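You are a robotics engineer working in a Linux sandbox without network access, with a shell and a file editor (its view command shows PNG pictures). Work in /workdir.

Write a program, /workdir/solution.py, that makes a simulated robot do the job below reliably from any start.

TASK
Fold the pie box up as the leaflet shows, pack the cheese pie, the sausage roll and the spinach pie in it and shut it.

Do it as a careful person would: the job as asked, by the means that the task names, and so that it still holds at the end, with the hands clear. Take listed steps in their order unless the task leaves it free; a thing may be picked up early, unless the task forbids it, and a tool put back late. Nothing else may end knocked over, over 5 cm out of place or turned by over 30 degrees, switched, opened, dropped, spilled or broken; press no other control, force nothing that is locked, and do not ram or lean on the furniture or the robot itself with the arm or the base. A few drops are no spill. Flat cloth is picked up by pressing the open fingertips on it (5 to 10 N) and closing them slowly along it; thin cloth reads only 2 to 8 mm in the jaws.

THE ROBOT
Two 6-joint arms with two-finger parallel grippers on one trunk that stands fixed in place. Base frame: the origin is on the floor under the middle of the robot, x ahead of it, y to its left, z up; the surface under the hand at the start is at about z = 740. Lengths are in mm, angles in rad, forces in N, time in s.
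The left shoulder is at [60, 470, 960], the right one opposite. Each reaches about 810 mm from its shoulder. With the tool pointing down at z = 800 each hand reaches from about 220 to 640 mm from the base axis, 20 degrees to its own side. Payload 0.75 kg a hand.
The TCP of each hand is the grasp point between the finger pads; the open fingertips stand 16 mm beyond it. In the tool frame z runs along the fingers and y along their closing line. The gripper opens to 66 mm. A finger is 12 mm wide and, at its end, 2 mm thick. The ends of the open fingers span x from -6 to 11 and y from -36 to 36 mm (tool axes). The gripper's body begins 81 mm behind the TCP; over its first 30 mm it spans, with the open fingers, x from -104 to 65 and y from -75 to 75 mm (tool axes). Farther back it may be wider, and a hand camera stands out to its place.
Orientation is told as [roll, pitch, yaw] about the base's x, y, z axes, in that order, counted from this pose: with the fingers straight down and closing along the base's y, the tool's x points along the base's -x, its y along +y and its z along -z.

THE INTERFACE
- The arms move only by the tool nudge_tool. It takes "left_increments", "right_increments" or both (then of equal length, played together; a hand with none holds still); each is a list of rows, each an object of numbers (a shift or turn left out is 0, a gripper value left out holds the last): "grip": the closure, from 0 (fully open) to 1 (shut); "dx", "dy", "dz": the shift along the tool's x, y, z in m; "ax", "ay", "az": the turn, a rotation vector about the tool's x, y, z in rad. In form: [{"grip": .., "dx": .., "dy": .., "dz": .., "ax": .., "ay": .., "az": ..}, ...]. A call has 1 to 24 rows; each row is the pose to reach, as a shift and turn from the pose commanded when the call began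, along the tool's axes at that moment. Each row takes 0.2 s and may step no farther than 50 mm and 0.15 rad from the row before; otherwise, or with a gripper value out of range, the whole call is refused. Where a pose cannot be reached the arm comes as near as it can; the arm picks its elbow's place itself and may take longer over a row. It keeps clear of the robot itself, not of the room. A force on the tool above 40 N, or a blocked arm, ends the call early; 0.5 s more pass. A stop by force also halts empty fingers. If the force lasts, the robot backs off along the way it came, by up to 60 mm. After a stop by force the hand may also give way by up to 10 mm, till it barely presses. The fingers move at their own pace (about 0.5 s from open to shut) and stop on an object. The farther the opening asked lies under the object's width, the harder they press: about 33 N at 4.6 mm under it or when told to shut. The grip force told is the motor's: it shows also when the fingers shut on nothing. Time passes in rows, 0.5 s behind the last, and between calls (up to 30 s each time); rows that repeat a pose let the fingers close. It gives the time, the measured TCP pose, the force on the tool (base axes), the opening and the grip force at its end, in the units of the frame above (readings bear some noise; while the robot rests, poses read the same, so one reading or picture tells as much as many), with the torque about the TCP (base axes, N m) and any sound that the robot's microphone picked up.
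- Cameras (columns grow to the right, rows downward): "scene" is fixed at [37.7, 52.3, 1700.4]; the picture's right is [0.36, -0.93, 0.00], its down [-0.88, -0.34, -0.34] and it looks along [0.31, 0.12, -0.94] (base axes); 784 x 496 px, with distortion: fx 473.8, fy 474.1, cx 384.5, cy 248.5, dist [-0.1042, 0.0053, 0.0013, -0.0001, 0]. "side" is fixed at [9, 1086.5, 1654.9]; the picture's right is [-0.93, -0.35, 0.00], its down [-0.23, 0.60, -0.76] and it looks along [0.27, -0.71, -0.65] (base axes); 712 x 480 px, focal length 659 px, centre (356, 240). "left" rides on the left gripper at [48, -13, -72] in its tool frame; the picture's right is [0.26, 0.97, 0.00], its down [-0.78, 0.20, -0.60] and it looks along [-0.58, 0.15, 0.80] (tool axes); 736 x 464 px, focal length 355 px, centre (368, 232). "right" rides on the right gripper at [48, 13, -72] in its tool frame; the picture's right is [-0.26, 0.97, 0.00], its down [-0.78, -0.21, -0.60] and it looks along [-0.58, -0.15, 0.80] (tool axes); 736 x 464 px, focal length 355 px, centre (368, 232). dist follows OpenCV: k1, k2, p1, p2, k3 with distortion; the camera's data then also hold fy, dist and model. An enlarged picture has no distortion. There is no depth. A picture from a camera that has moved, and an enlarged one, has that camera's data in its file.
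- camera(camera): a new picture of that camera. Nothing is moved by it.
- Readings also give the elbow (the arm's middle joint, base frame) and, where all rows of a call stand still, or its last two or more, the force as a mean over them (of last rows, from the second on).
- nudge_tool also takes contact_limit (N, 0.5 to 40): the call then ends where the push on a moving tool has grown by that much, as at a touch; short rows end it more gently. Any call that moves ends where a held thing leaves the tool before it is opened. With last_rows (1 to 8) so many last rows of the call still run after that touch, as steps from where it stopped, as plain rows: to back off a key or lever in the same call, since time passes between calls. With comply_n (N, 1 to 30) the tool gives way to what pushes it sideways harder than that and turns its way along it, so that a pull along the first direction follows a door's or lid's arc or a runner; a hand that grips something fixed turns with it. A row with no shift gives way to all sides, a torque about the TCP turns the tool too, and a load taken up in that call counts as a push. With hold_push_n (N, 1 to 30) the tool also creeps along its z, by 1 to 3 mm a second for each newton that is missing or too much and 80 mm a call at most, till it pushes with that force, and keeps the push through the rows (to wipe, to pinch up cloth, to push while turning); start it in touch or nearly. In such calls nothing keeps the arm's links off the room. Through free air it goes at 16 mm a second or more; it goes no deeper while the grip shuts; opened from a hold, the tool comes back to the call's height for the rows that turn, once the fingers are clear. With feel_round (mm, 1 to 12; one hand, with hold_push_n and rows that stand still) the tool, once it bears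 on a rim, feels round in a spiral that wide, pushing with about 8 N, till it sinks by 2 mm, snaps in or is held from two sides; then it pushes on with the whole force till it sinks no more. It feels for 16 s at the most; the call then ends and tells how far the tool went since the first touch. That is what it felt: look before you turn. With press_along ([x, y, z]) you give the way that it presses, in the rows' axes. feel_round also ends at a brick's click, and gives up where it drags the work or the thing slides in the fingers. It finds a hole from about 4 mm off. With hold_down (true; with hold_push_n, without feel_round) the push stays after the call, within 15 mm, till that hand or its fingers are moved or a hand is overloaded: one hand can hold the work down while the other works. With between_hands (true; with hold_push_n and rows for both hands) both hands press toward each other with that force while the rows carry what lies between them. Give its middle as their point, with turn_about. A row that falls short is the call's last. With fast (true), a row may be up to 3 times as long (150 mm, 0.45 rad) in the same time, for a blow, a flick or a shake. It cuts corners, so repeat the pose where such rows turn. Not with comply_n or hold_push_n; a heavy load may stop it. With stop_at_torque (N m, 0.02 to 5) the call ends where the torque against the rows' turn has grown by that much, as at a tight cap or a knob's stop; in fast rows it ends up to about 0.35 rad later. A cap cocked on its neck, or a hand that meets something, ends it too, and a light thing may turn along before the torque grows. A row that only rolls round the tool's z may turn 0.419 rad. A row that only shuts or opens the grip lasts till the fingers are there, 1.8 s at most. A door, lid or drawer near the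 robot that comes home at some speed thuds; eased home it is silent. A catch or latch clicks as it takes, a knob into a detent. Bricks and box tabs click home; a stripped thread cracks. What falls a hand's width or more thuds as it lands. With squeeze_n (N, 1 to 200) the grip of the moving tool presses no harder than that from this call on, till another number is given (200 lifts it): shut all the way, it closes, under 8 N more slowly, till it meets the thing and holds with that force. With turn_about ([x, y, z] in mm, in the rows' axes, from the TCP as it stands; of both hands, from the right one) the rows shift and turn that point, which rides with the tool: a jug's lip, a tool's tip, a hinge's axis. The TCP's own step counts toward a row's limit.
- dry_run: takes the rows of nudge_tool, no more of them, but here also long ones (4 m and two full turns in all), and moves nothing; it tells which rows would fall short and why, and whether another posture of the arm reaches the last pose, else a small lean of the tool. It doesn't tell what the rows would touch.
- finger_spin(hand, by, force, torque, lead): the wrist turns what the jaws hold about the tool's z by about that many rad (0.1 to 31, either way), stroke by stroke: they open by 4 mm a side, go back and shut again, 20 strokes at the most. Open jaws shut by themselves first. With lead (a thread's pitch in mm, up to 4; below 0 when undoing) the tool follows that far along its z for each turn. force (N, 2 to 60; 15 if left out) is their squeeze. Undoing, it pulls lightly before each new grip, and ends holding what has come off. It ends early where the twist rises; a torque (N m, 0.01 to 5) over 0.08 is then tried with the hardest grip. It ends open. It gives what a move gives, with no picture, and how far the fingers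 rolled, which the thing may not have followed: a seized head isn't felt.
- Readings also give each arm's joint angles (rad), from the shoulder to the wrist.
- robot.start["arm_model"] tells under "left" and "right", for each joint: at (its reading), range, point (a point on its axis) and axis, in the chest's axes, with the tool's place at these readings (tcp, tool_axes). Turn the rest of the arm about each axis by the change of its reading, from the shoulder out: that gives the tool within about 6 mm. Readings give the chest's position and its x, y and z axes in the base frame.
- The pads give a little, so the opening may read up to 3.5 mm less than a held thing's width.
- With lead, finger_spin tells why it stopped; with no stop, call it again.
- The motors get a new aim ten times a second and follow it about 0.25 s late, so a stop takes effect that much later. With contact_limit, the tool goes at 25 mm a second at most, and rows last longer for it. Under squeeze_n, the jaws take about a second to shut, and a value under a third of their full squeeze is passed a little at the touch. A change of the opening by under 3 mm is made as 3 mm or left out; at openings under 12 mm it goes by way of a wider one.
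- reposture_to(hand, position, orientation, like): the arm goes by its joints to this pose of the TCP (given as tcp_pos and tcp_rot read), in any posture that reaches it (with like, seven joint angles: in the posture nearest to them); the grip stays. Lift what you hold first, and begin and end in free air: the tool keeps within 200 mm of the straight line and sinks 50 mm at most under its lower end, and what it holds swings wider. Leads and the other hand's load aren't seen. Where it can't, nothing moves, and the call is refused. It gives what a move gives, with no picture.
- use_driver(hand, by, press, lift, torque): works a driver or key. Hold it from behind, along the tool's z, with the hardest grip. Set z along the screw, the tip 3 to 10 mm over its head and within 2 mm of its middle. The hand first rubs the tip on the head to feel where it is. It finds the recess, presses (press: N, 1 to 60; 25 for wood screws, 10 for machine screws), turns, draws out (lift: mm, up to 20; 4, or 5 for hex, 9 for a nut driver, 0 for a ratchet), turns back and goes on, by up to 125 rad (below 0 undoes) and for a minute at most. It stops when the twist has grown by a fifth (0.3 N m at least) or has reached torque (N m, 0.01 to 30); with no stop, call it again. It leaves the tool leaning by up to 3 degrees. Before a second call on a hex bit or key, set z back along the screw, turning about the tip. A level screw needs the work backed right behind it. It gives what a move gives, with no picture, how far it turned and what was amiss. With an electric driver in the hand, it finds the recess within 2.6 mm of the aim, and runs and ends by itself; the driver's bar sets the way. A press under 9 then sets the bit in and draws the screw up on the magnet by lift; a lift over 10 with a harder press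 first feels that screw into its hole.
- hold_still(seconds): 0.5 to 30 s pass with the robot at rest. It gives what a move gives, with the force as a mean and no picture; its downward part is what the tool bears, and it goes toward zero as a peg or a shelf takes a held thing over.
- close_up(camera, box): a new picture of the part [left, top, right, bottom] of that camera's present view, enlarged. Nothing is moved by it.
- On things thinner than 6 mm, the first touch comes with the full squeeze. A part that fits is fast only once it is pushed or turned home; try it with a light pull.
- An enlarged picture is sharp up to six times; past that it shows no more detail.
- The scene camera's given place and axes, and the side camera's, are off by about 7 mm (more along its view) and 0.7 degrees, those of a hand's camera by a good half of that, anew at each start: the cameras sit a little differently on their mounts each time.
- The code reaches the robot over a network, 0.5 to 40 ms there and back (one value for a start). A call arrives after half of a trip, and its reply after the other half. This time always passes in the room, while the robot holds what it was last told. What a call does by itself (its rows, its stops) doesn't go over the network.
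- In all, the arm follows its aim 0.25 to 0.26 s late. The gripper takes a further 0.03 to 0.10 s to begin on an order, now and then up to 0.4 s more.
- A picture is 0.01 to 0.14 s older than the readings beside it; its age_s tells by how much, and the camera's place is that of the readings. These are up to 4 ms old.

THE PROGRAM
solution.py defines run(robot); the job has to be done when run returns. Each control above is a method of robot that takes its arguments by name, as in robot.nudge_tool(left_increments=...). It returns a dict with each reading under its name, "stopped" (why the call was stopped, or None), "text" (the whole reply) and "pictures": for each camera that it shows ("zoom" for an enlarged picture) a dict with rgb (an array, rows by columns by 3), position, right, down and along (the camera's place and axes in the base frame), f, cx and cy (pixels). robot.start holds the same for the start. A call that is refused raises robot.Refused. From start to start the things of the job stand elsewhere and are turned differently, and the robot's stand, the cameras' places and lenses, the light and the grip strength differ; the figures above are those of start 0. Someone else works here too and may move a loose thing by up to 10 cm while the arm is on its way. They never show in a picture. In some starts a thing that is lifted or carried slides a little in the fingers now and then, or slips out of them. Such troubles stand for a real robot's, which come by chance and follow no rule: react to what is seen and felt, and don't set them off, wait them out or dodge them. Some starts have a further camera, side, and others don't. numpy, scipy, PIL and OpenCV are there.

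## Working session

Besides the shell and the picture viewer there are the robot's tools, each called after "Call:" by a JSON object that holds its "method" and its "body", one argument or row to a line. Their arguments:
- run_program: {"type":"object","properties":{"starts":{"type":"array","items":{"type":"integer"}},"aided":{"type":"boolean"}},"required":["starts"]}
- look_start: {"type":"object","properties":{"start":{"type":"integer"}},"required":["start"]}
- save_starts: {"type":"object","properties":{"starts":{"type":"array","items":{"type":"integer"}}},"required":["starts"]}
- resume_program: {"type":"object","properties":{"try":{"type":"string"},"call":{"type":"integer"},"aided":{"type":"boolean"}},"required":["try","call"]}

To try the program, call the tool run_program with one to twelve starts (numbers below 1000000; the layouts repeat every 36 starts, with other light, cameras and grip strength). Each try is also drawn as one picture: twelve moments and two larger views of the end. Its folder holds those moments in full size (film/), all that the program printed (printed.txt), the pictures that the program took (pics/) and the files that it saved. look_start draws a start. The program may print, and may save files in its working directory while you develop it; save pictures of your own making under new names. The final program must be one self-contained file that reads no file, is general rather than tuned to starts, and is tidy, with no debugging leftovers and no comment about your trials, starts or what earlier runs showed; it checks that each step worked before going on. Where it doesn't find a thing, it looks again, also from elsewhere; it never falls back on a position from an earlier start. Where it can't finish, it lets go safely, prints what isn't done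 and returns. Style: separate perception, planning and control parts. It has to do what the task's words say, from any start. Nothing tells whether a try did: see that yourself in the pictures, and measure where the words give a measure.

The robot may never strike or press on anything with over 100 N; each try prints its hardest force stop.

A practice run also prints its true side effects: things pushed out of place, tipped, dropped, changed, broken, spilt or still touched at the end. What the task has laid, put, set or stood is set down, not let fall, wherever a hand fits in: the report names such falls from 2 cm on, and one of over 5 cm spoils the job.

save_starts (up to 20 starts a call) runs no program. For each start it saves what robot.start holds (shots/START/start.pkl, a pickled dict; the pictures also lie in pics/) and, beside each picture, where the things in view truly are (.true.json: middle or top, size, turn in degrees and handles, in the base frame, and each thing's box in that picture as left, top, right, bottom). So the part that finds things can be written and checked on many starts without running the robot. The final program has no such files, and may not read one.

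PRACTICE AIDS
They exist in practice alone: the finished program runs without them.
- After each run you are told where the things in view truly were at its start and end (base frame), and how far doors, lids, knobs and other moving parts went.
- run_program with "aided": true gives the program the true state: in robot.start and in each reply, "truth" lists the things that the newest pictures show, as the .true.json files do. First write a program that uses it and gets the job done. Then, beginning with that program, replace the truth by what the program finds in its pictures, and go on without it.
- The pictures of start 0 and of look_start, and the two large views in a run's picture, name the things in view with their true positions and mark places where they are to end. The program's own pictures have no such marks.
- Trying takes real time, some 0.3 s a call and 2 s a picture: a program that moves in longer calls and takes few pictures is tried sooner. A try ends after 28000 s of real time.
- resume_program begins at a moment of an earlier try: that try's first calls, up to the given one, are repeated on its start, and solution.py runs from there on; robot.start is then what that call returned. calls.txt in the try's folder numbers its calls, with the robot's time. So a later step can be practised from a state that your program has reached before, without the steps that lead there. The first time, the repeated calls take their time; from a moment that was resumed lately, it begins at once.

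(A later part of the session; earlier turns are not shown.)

View /workdir/runs/073_start3/film.png

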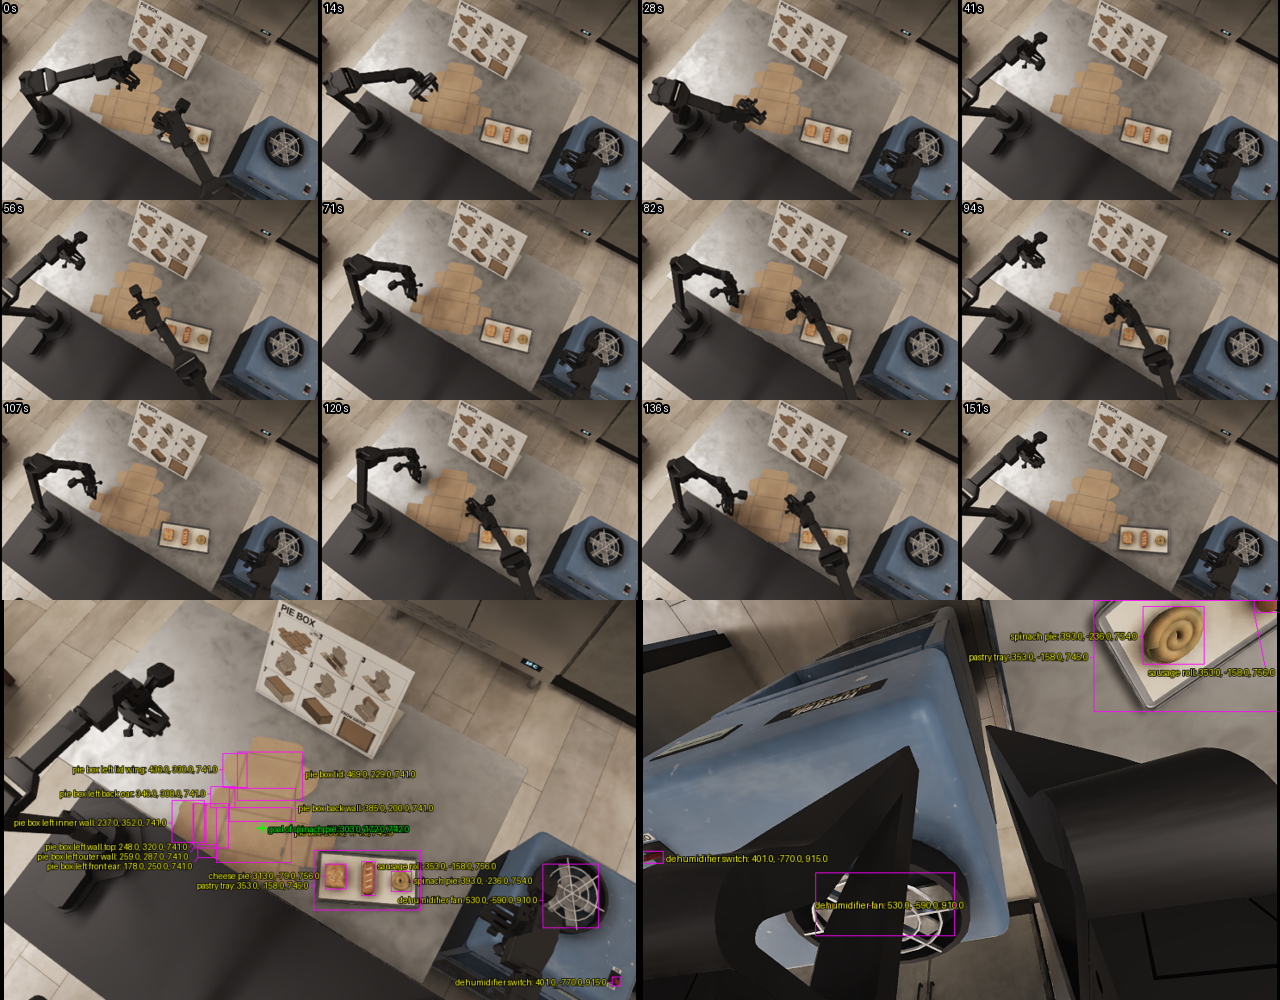

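```bash
cd /workdir; ls; wc -l src/*.py
```

```text
__pycache__
dev
fk
lg
mk
ov
parts.py
pics
rec.pkl
runs
shots
show.py
solution.py
src
st
start0
t.py
   142 src/a_geo.py
    88 src/b_box.py
   131 src/c_arm.py
   130 src/d_space.py
   161 src/e_motion.py
   312 src/f_see.py
    67 src/g2_eyes.py
   178 src/g_find.py
   316 src/h_moves.py
   271 src/i_plan.py
   143 src/j_hands.py
   580 src/k_job.py
  2519 total
```

```bash
cd /workdir; cat src/k_job.py
```

```text
LID_STATES = [{"lid": lid, "tuck": tuck} for lid, tuck in ((90, 88), (76, 98), (48, 66), (26, 64), (5, 64))]


class Hold:
    """A hand's hold on the box: the tool in the box's frame, the box's place on the table and how it is lifted from there."""

    def __init__(self, grasp, flat):
        self.grasp, self.flat, self.lift = grasp, flat, Pose()

    @property
    def lifted(self):
        """The side that is off the table, if any."""
        return None if self.lift.R[2, 2] > 0.999 else "right" if self.lift.R[2, 0] > 0 else "left"

    def note(self, pose):
        """Takes in that the box is seen at this pose, where it has turned or slid in the jaws."""
        tool = self.flat @ self.lift @ self.grasp
        self.flat = laid_flat(pose @ self.lift.inverse())
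        self.grasp = (self.flat @ self.lift).inverse() @ tool


def laid_flat(pose):
    return on_table(*pose.p[:2], Box(pose).yaw)


def close_to(a, b, mm, degrees):
    shift, angle = a.gap(b)
    return shift < mm and angle < rad(degrees)


def in_box(place):
    return abs(place.p[0]) < 80 and abs(place.p[1]) < 50


class Job:
    """Does the steps in their order. What is seen of the box tells which step is next, so a failed one is done again."""

    TRIES = 4

    def __init__(self, robot):
        self.world = World()
        self.hands = Hands(robot, self.world)
        self.eyes = Eyes(self.hands)
        self.planner = Planner(self.hands.arms, self.world)
        self.holds, self.tabs = {}, Counter()
        self.surveyed, self.carried = False, None

    @property
    def box(self):
        return self.world.box

    @property
    def angles(self):
        return self.world.box.angles

    @property
    def locked(self):
        """The sides both of whose tabs have been heard to click home."""
        return [side for side in SIDES if self.tabs[side] >= 2]

    def steps(self):
        """Each step's name, whether it is done, how it is done, and how it may have left the creases if it fails."""
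        angles = self.angles if self.box else Box(Pose()).angles

        def unsure(*names):
            return [{name: angles[name] for name in names}]

        yield "find the things", self.surveyed, self.survey, []
        for wall in WALLS:
            yield f"raise the {wall} wall", angles[wall] > 62, partial(self.raise_wall, wall), unsure(wall, f"left {wall} ear")
        for side in ("right", "left"):
            outer, top, inner = (f"{side} {part}" for part in ("outer", "top", "inner"))
            rolled = angles[top] > 30
            for wall in WALLS:
                ear = f"{side} {wall} ear"
                yield f"fold the {ear} in", rolled or angles[ear] > 70, partial(self.fold_ear, side, wall), unsure(ear)
            yield f"raise the {side} side", rolled or angles[outer] > 35, partial(self.raise_side, side), unsure(outer)
            if side == "right":
                yield "set the back wall upright", rolled or angles["back"] > 82, self.square_back, unsure("back")
            shapes = [dict(zip((outer, top, inner), shape)) for shape in ((48, 0, 0), (51, 57, 37), (90, 82, 98))]
            yield f"roll and lock the {side} side", side in self.locked, partial(self.lock_side, side), shapes
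        for name in BERTHS:
            yield f"pack the {name}", name in self.world.packed, partial(self.pack, name), []
        for part in ("left wing", "tuck", "right wing"):
            least, step = (48, self.fold_tuck) if part == "tuck" else (86, partial(self.fold_wing, part.split()[0]))
            yield f"fold the lid's {part}", angles[part] > least or angles["lid"] > 35, step, unsure(part)
        yield "shut the lid", angles["lid"] > 86, self.shut, LID_STATES

    def run(self):
        tries = Counter()
        while True:
            left = [(name, step, outcomes) for name, done, step, outcomes in self.steps() if not done]
            if not left or tries[left[0][0]] >= self.TRIES:
                break
            tries[left[0][0]] += 1
            self.attempt(*left[0])
        self.clear_hands()
        print("Not done: " + "; ".join(step[0] for step in left) if left else "The box is folded, packed and shut.")

    def attempt(self, name, step, outcomes):
        try:
            step()
        except (Trouble, self.hands.robot.Refused) as trouble:
            print(f"Could not {name}: {trouble}")
            self.recover(outcomes)

    def clear_hands(self):
        """Sets down what is held, lets go and takes both hands out of the way, as far as that can be done."""
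        moves = [self.put_back] + [partial(self.withdraw, hand) for hand in HANDS if hand not in self.holds]
        moves += [partial(move, hand) for hand in self.holds for move in (self.let_go, self.withdraw)]
        for move in moves:
            try:
                move()
            except (Trouble, self.hands.robot.Refused) as trouble:
                print("While clearing the hands: %s" % trouble)
        self.holds = {}

    def withdraw(self, hand):
        hands = self.hands
        if np.abs(hands.goal[hand] - hands.arms[hand].home).max() > 0.05:
            hands.ease_off(hand, max(hands.width(hand), 26))
            try:
                hands.draw_back(hand, 50)
            finally:
                hands.home(hand)

    def put_back(self):
        """Sets a pastry that is still in the hand down where it was taken."""
        if self.carried is not None:
            (stroke, frame), self.carried = self.carried, None
            if self.hands.width(stroke.hand) > 15:
                self.hands.enter(stroke, frame, keep_grip=True)
                self.hands.send({stroke.hand: self.hands.line(stroke.hand, frame @ stroke.end + UP, step=12)})
                self.hands.jaws(stroke.hand, OPEN, 3, squeeze_n=200)

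    def recover(self, outcomes):
        self.clear_hands()
        if self.surveyed:
            try:
                self.look(*outcomes, mm=25, degrees=12, doubt=45 if len(outcomes) == 1 else 7)
            except Trouble as trouble:
                print(f"While looking again: {trouble}")

    def survey(self):
        hands, world = self.hands, self.world
        hands.send({hand: hands.swing(hand, arm.home) for hand, arm in hands.arms.items()}, dict.fromkeys(HANDS, OPEN))
        view = self.eyes.table()
        fit = find_box([view], {}, {})
        if fit.agreement < 0.6:
            raise Trouble("the blank is not to be seen")
        world.box = fit.box
        self.find_things(view)
        self.calibrate()
        self.find_things(self.eyes.table())
        self.surveyed = True

    def find_things(self, view):
        world, reach = self.world, np.vstack(outlines(self.box))
        leaflet = find_leaflet(view) or on_table(reach[:, 0].max(), 0, 0)
        world.leaflet = leaflet @ Pose((max(0, leaflet.inverse()(reach)[:, 0].max() + 4), 0, 0))
        world.near_edge = reach[:, 0].min()
        world.tray = find_tray(view)
        if world.tray is not None:
            world.table_end = on_table(0, TRAY.placed(world.tray).points[:, 1].min(), 0)
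        world.pastries = find_pastries(view, world, list(PASTRIES))

    def calibrate(self):
        def overview():
            return Fit([self.eyes.overhead(np.vstack(outlines(self.box)))], self.box, floating(15, 2), {}).solve()

        before, sightings = overview(), {}
        for hand in HANDS:
            sightings[hand] = []
            for q in self.planner.viewpoints(hand):
                self.hands.go(hand, q)
                sightings[hand] += filter(None, [self.eyes.sight_blank(hand, self.box)])
            self.hands.home(hand)
            if len(sightings[hand]) < 3:
                raise Trouble("the %s hand's camera does not see the blank well" % hand)
        fit = overview()
        if not close_to(fit.box.pose, before.box.pose, 4, 1):
            raise Trouble("the blank has been moved")
        self.eyes.scene, pose = calibrate(self.hands.arms, Sighting(fit, 0.1), sightings)
        self.world.box = Box(pose)

    def creases(self):
        """Where each crease is taken to be while it isn't worked on, and how many degrees it may be off."""
        result = {name: (angle, 3) if angle > 10 else (0, 2) for name, angle in self.angles.items() if name != "floor"}
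        if self.angles["back"] > 10:
            result["back"] = self.angles["back"], 7
        result.update((name, (angle, 0.3)) for name, angle in self.angles.items() if "wing" in name and angle > 70)
        for side in self.locked:
            result.update({side + " " + part: (90, 0) for part in ("back ear", "front ear", "outer", "top", "inner")})
            result.update(dict.fromkeys(WALLS, (89, 1)))
        return result

    def look(self, *expected, mm=8, degrees=4, doubt=20):
        """Brings what is known of the box up to date; expected are guesses at the creases that were worked on."""
        creases, pose_doubt, pivot = self.creases(), lying(mm, degrees), (0, 0, 0)
        for hold in self.holds.values():
            pose_doubt += vec(0, 0, 1.5, rad(1.2), rad(1.2), 0)
            if hold.lifted:
                pose_doubt[3], pivot = rad(4), PIVOTS[hold.lifted]
            if hold.lifted == "right":
                creases.update({"left top": (6, 3), "left inner": (4, 3)})
        angles, doubts = ({name: pair[i] for name, pair in creases.items()} for i in (0, 1))
        doubts.update((name, doubt) for guess in expected for name in guess)
        pose = self.box.pose if self.holds else laid_flat(self.box.pose)
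        guesses = [Box(pose, {**angles, **guess}) for guess in expected or [{}]]
        self.world.box = self.perceive(guesses, pose_doubt, doubts, pivot)

    def perceive(self, guesses, pose_doubt, doubts, pivot):
        """Looks for the box where it should be, then around there, then all over the table."""
        fit = self.eyes.box(guesses, pose_doubt, doubts, pivot)
        if fit.agreement < 0.6:
            fit = self.eyes.box(guesses, np.maximum(pose_doubt, lying(60, 20)), doubts, pivot)
        if fit.agreement < 0.6 and not self.holds:
            fit = find_box([self.eyes.table()], fit.prior.angles, doubts)
        if fit.agreement < 0.6:
            raise Trouble("the box is not to be seen as it should be")
        return fit.box

    def turn_to(self, hand, point, azimuth, elevation):
        """Brings a hand's camera before a point of the box, if it can get there; the direction is in the box's frame."""
        q = self.planner.viewpoint(hand, self.box.pose(point), deg(self.box.yaw) + azimuth, elevation)
        self.hands.go(hand, self.hands.arms[hand].home if q is None else q, OPEN)

    def confirm(self):
        """Looks again once a hand has arrived, since the box may have been moved meanwhile."""
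        before = self.box.pose
        self.look()
        if not close_to(before, self.box.pose, 12, 6):
            raise Trouble("the box has been moved")

    def approach(self, plan):
        """Goes to the start of the stroke that plan makes from the creases' angles, and gives that stroke."""
        self.hands.enter(plan(self.angles), self.box.pose)
        self.confirm()
        return plan(self.angles)

    def take(self, hand, plan):
        """Pinches the box."""
        stroke = self.approach(plan)
        self.hands.perform(stroke, self.box.pose)
        self.hands.jaws(hand, 0, 2)
        self.note_hold(hand)

    def note_hold(self, hand):
        self.holds[hand] = Hold(self.box.pose.inverse() @ self.hands.pose(hand), self.box.pose)

    def let_go(self, hand, distance=70):
        hold = self.holds.get(hand)
        if hold:
            if hold.lifted:
                self.move_box(hand, [hold.flat @ hold.lift, hold.flat])
            del self.holds[hand]
            self.hands.jaws(hand, 28, 2)
            self.hands.draw_back(hand, distance)

    def move_box(self, hand, poses):
        self.hands.glide(hand, *[pose @ self.holds[hand].grasp for pose in along_way(poses, 14)], rest=1)
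        self.world.box = Box(poses[-1], self.angles)

    def stands_for(self, station, flat):
        """Whether a place of the box is near the one chosen for a step and will do for it."""
        goal = self.planner.place(station)
        return close_to(flat, goal, 5, 2) or close_to(flat, goal, 25, 8) and self.planner.suits(station, flat, 3)

    def shift(self, hand, station):
        """Takes the held box to its place for a step, lifted on the way as it is at the higher end."""
        hold, goal = self.holds[hand], self.planner.place(station)
        self.hands.home(OTHER[hand])
        lift = min(hold.lift, station.lift, key=lambda pose: pose.R[2, 2])
        way = [pose @ lift for pose in self.planner.way(hold.flat, goal, lift)]
        self.move_box(hand, [hold.flat @ hold.lift] + way + [goal @ station.lift])
        hold.flat, hold.lift = goal, station.lift

    def carry(self, hand, station):
        """Shifts the held box until it is seen to stand right for a step."""
        hold = self.holds[hand]
        for _ in range(3):
            if close_to(hold.lift, station.lift, 13, 4.5) and self.stands_for(station, hold.flat):
                return
            self.shift(hand, station)
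            self.look(mm=12, degrees=6)
            if not close_to(self.box.pose, hold.flat @ hold.lift, 35, 16):
                raise Trouble("the box has not come along")
            hold.note(self.box.pose)

    def slide(self, station):
        """Slides the flat-sided blank toward its place for a step, a fingertip of each hand on it, till it will do."""
        for _ in range(7):
            if self.planner.suits(station, self.box.pose, 5) or self.stands_for(station, self.box.pose):
                return
            way = [self.box.pose] + along_way(self.planner.way(self.box.pose, self.planner.place(station)), 12)
            enough = next((i for i, pose in enumerate(way) if self.planner.suits(station, pose, 10)), len(way))
            paths = {hand: self.planner.pad(hand, way[:enough + 4]) for hand in HANDS}
            paths = {hand: path for hand, path in paths.items() if len(path) > min(3, len(way) - 1)}
            if not paths:
                break
            count = min(len(path) for path in paths.values())
            for hand, path in paths.items():
                self.hands.go(hand, self.hands.arms[hand].posture(path[0] + 27 * UP), 0)
            self.confirm()
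            self.hands.drag({hand: path[:count] for hand, path in paths.items()})
            self.world.box = Box(way[count - 1], self.angles)
            self.look(mm=25, degrees=12)
        raise Trouble("the blank does not slide to its place")

    def pry_ear(self, wall):
        """The right hand pins the blank while the left hand lifts the wall's left ear off the table."""
        hands, ear = self.hands, "left %s ear" % wall
        hands.enter(prying(wall), self.box.pose)
        hands.perform(self.approach(lambda angles: pinning(wall)), self.box.pose)
        hands.pin("right", 22)
        for _ in range(3):
            self.look()
            hands.enter(prying(wall), self.box.pose)
            hands.perform(prying(wall), self.box.pose)
            hands.pry("left", self.box.pose((-143, WALLS[wall] * 85, 0)), -self.box.pose.R[:, 0], EAR_LENGTH)
            self.look({ear: 22})
            if ear_is_up(wall, self.angles):
                break
        hands.unload("right", vec(0, -20, 50))
        hands.home("right")
        if not ear_is_up(wall, self.angles):
            raise Trouble("the ear stays flat")

    def raise_wall(self, wall):
        hands, ear = self.hands, "left %s ear" % wall
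        self.slide(wall_station(wall, self.angles))
        if not ear_is_up(wall, self.angles):
            self.pry_ear(wall)
        hands.home("right")
        stroke = self.approach(partial(wall_raising, wall))
        hands.perform(stroke, self.box.pose, slice(1, 4))
        hands.jaws("left", 0)
        hands.perform(stroke, self.box.pose, slice(4, None))
        self.holds["left"] = hold = Hold(stroke.end, self.box.pose)
        self.look({wall: 88, ear: 0})
        if self.angles[wall] < 62:
            raise Trouble("the ear has slipped from the jaws")
        if wall == "back":
            self.shift("left", wall_station("front", self.angles))
        hands.perform(wall_creasing(wall), hold.flat, slice(1, -1))
        hands.wait(10)
        hands.perform(wall_creasing(wall), hold.flat, slice(-1, None))
        del self.holds["left"]
        hands.jaws("left", 28, 3)
        hands.draw_back("left", 50)
        self.world.box = self.box.but({wall: 85, ear: 0})
        hands.home("left")
        self.look({wall: 84, ear: 0}, mm=15, degrees=7)

    def hold_for(self, side):
        """Has the other hand hold the box while a side is folded; gives that hand."""
        hand = OTHER[side]
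        if hand not in self.holds:
            self.let_go(side)
            if side == "right":
                self.hands.home("right")
                self.take(hand, lambda angles: front_grip(angles["front"]))
                self.hands.glide(hand, self.box.pose @ front_grip().end, rest=1)
                self.note_hold(hand)
                self.world.box = self.box.but({"front": 90})
            else:
                self.hands.home("left")
                self.take(hand, lambda angles: side_grip("right"))
        return hand

    def fold_ear(self, side, wall):
        self.carry(self.hold_for(side), ear_station(side, self.angles))
        stroke = back_ear_folding(side, self.angles) if wall == "back" else front_ear_folding(side)
        self.sweep(stroke, -2, 10)
        self.look({f"{side} {wall} ear": 89})

    def sweep(self, stroke, pause, seconds):
        """Makes a folding stroke, holding the crease at its farthest for a while so that it sets."""
        self.hands.enter(stroke, self.box.pose)
        self.hands.perform(stroke, self.box.pose, slice(1, pause))
        self.hands.wait(seconds)
        self.hands.perform(stroke, self.box.pose, slice(pause, None))

    def raise_side(self, side):
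        self.carry(self.hold_for(side), raising_station(side, self.angles))
        self.sweep(side_raising(side), -4, 10)
        self.look({side + " outer": 50})

    def square_back(self):
        self.carry(self.hold_for("right"), rolling_station("right", self.angles))
        self.let_go("left", 45)
        self.look({"front": 88})
        self.hands.perform(self.approach(back_squaring), self.box.pose, slice(1, 3))
        self.hands.jaws("left", 0)
        self.hands.perform(back_squaring(self.angles), self.box.pose, slice(3, None))
        self.hands.jaws("left", 0)
        self.hands.jaws("left", 26, 2)
        self.hands.glide("left", self.hands.meant("left") + 70 * UP)
        self.look({"back": 86})

    def lock_side(self, side):
        """Rolls the side's inner wall over the ears, squeezes it flat and presses its tabs into the floor's slots."""
        hands = self.hands
        self.carry(self.hold_for(side), rolling_station(side, self.angles))
        stroke, clicks = side_rolling(side, self.angles), hands.clicks
        hands.enter(stroke, self.box.pose)
        try:
            hands.perform(stroke, self.box.pose)
            self.double_wall(side)
            for squeeze, push in ((6, 15), (10, 24), (15, 32)):
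                if self.tabs[side] + hands.clicks - clicks < 2:
                    hands.jaws(side, 14, 2)
                    hands.glide(side, self.box.pose @ side_locking(side, 40), rest=1)
                    hands.jaws(side, 0, 6, squeeze_n=squeeze)
                    hands.bear(side, -push * UP)
                    hands.ease_off(side, 14)
        finally:
            self.tabs[side] += hands.clicks - clicks
            hands.ease_off(side, 22 if hands.width(side) < 18 else OPEN)
            hands.draw_back(side, np.clip(TABLE + 115 - hands.meant(side).p[2], 30, 95))
        if side not in self.locked:
            raise Trouble("the tabs did not click home")
        self.look()

    def double_wall(self, side):
        """Squeezes the inner wall against the outer one, low down, since its tabs must scrape over the floor."""
        hands = self.hands
        for height in (14, 8, 8):
            hands.glide(side, self.box.pose @ side_locking(side, height), rest=5, width=0)
            if hands.width(side) < 9:
                return
            hands.jaws(side, 26, 3)
        raise Trouble("the inner wall does not go home")

    def set_at(self, station):
        """Has the left hand slide the made-up box to its place for a step, unless it stands there."""
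        for hand in list(self.holds):
            self.let_go(hand)
        if not self.stands_for(station, self.box.pose):
            self.hands.home("right")
            self.take("left", lambda angles: turning_grip())
            self.carry("left", station)
            self.let_go("left")
            self.hands.home("left")
            self.look()

    def find_pastry(self, name):
        """Looks from above and, failing that, with the right hand's camera into the box, at the tray and around the box.

        Gives the pastry's pose in the frame of the box, or None.
        """
        world, view = self.world, self.eyes.table()
        names = [other for other in PASTRIES if other not in world.packed]
        world.tray = find_tray(view) or world.tray
        world.pastries = find_pastries(view, world, names)
        tray = [] if world.tray is None else [self.box.pose.inverse()(world.tray.p)]
        for point in [(0, 12, 20), *tray, (0, -170, 0), (190, -60, 0), (-170, -100, 0), (150, 170, 0)]:
            if name in world.pastries:
                break
            self.turn_to("right", point, -90, 62)
            view = self.eyes.from_hand("right", self.box.pose(np.add(point, rounded(300, 200, 0) @ np.eye(2, 3))))
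            world.pastries.update(find_pastries(view, world, names))
        return self.box.pose.inverse() @ world.pastries[name] if name in world.pastries else None

    def spot(self, hand, poses):
        """Where the hand's camera shows the pastries that should be at about these poses."""
        focus = np.vstack([pose(PASTRIES[name].points * (2.5, 2.5, 1)) for name, pose in poses.items()])
        return fit_pastries(self.eyes.from_hand(hand, focus), self.box, poses)

    def pack(self, name):
        hand, world = "right", self.world
        self.set_at(packing_station(self.angles))
        self.hands.home(*HANDS)
        place = self.find_pastry(name)
        if place is None:
            raise Trouble("it is not to be seen")
        if not in_box(place):
            berth = self.planner.berth(hand, name)
            self.pick_up(hand, name, berth)
            self.lay_in(hand, name, berth)
            place = berth.pose
        self.inspect_packing(hand, name, place)

    def pick_up(self, hand, name, berth):
        hands, world = self.hands, self.world
        stroke, frame = self.planner.grasp(hand, name, berth)
        hands.enter(stroke, frame)
        before = world.pastries[name]
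        now = self.spot(hand, {name: before}).get(name)
        if now is None or norm(now.p - before.p) > 12 or not PASTRIES[name].round and before.gap(now)[1] > rad(15):
            raise Trouble("it has been moved")
        frame = frame + (now.p - before.p) if PASTRIES[name].round else now @ before.inverse() @ frame
        del world.pastries[name]
        hands.perform(stroke, frame)
        hands.jaws(hand, OPEN)
        self.carried = stroke, frame
        hands.jaws(hand, 0, 8, squeeze_n=4)
        hands.glide(hand, hands.meant(hand) + 90 * UP, step=20)
        self.feel(hand, name)

    def lay_in(self, hand, name, berth):
        hands, stroke = self.hands, placing(hand, berth)
        hands.enter(stroke, self.box.pose, keep_grip=True)
        self.confirm()
        self.feel(hand, name)
        hands.perform(stroke, self.box.pose, slice(1, -1), keep_grip=True)
        self.feel(hand, name)
        self.carried = None
        hands.perform(stroke, self.box.pose, slice(-1, None))
        hands.jaws(hand, stroke.keys[-1][1], 3)
        hands.glide(hand, hands.meant(hand) @ Pose((0, 0, -25)), self.box.pose @ stroke.start, step=15, squeeze_n=200)

    def feel(self, hand, name):
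        if not -16 < self.hands.width(hand) - PASTRIES[name].width < 6:
            raise Trouble("it is not in the jaws as it should be")

    def inspect_packing(self, hand, name, place):
        """Sees that a pastry lies in the box, and where all lie that are in it."""
        world = self.world
        self.turn_to(hand, (0, 12, 20), -90, 62)
        self.look()
        seen = self.spot(hand, {other: self.box.pose @ pose for other, pose in {**world.packed, name: place}.items()})
        if name not in seen:
            place = self.find_pastry(name) or place
            if not in_box(place):
                raise Trouble("it has not stayed in the box")
        world.pastries.pop(name, None)
        world.packed[name] = place
        world.packed.update((other, self.box.pose.inverse() @ pose) for other, pose in seen.items())

    def hold_lid(self):
        if "right" not in self.holds:
            self.set_at(lid_station(self.angles))
            self.take("right", lid_grip)

    def fold_wing(self, side):
        """The other hand holds the lid, by its tuck flap once that is folded."""
        hand = OTHER[side]
        if self.angles["tuck"] < 30 and side == "left":
            self.hold_lid()
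        elif hand not in self.holds:
            if side not in self.holds:
                self.set_at(lid_station(self.angles))
                self.hands.home(side)
            self.take(hand, partial(tuck_grip, hand))
            self.let_go(side, 80)
        self.sweep(wing_folding(side, self.angles), -5, 8)
        self.world.box = self.box.but({side + " wing": 90})
        if self.angles["tuck"] >= 30:
            self.let_go(hand)
        self.inspect_lid()

    def inspect_lid(self):
        """From the front, where it shows best how far the wings are turned in."""
        self.turn_to("left", (0, 25, 130), -90, 30)
        self.look({name: self.angles[name] for name in ("left wing", "right wing") if self.angles[name] > 30})

    def fold_tuck(self):
        self.hold_lid()
        self.sweep(tuck_folding(self.angles), -3, 0.5)
        self.look({"tuck": 62})

    def shut(self):
        hands = self.hands
        self.set_at(lid_station(self.angles))
        hands.home("right")
        hands.perform(self.approach(shutting), self.box.pose)
        hands.send({"left": [hands.goal["left"]] * 7}, hold_push_n=3, press=-UP)
        hands.wait(10)
        hands.glide("left", hands.meant("left") + 60 * UP, step=10)
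        self.world.box = Box(self.box.pose @ Pose((0, -10, 0)), {**self.angles, **LID_STATES[1]})
        self.turn_to("left", (0, 0, 60), -155, 25)
        hands.wait(10)
        self.look(*LID_STATES, mm=20, degrees=6, doubt=7)


def run(robot):
    Job(robot).run()
```

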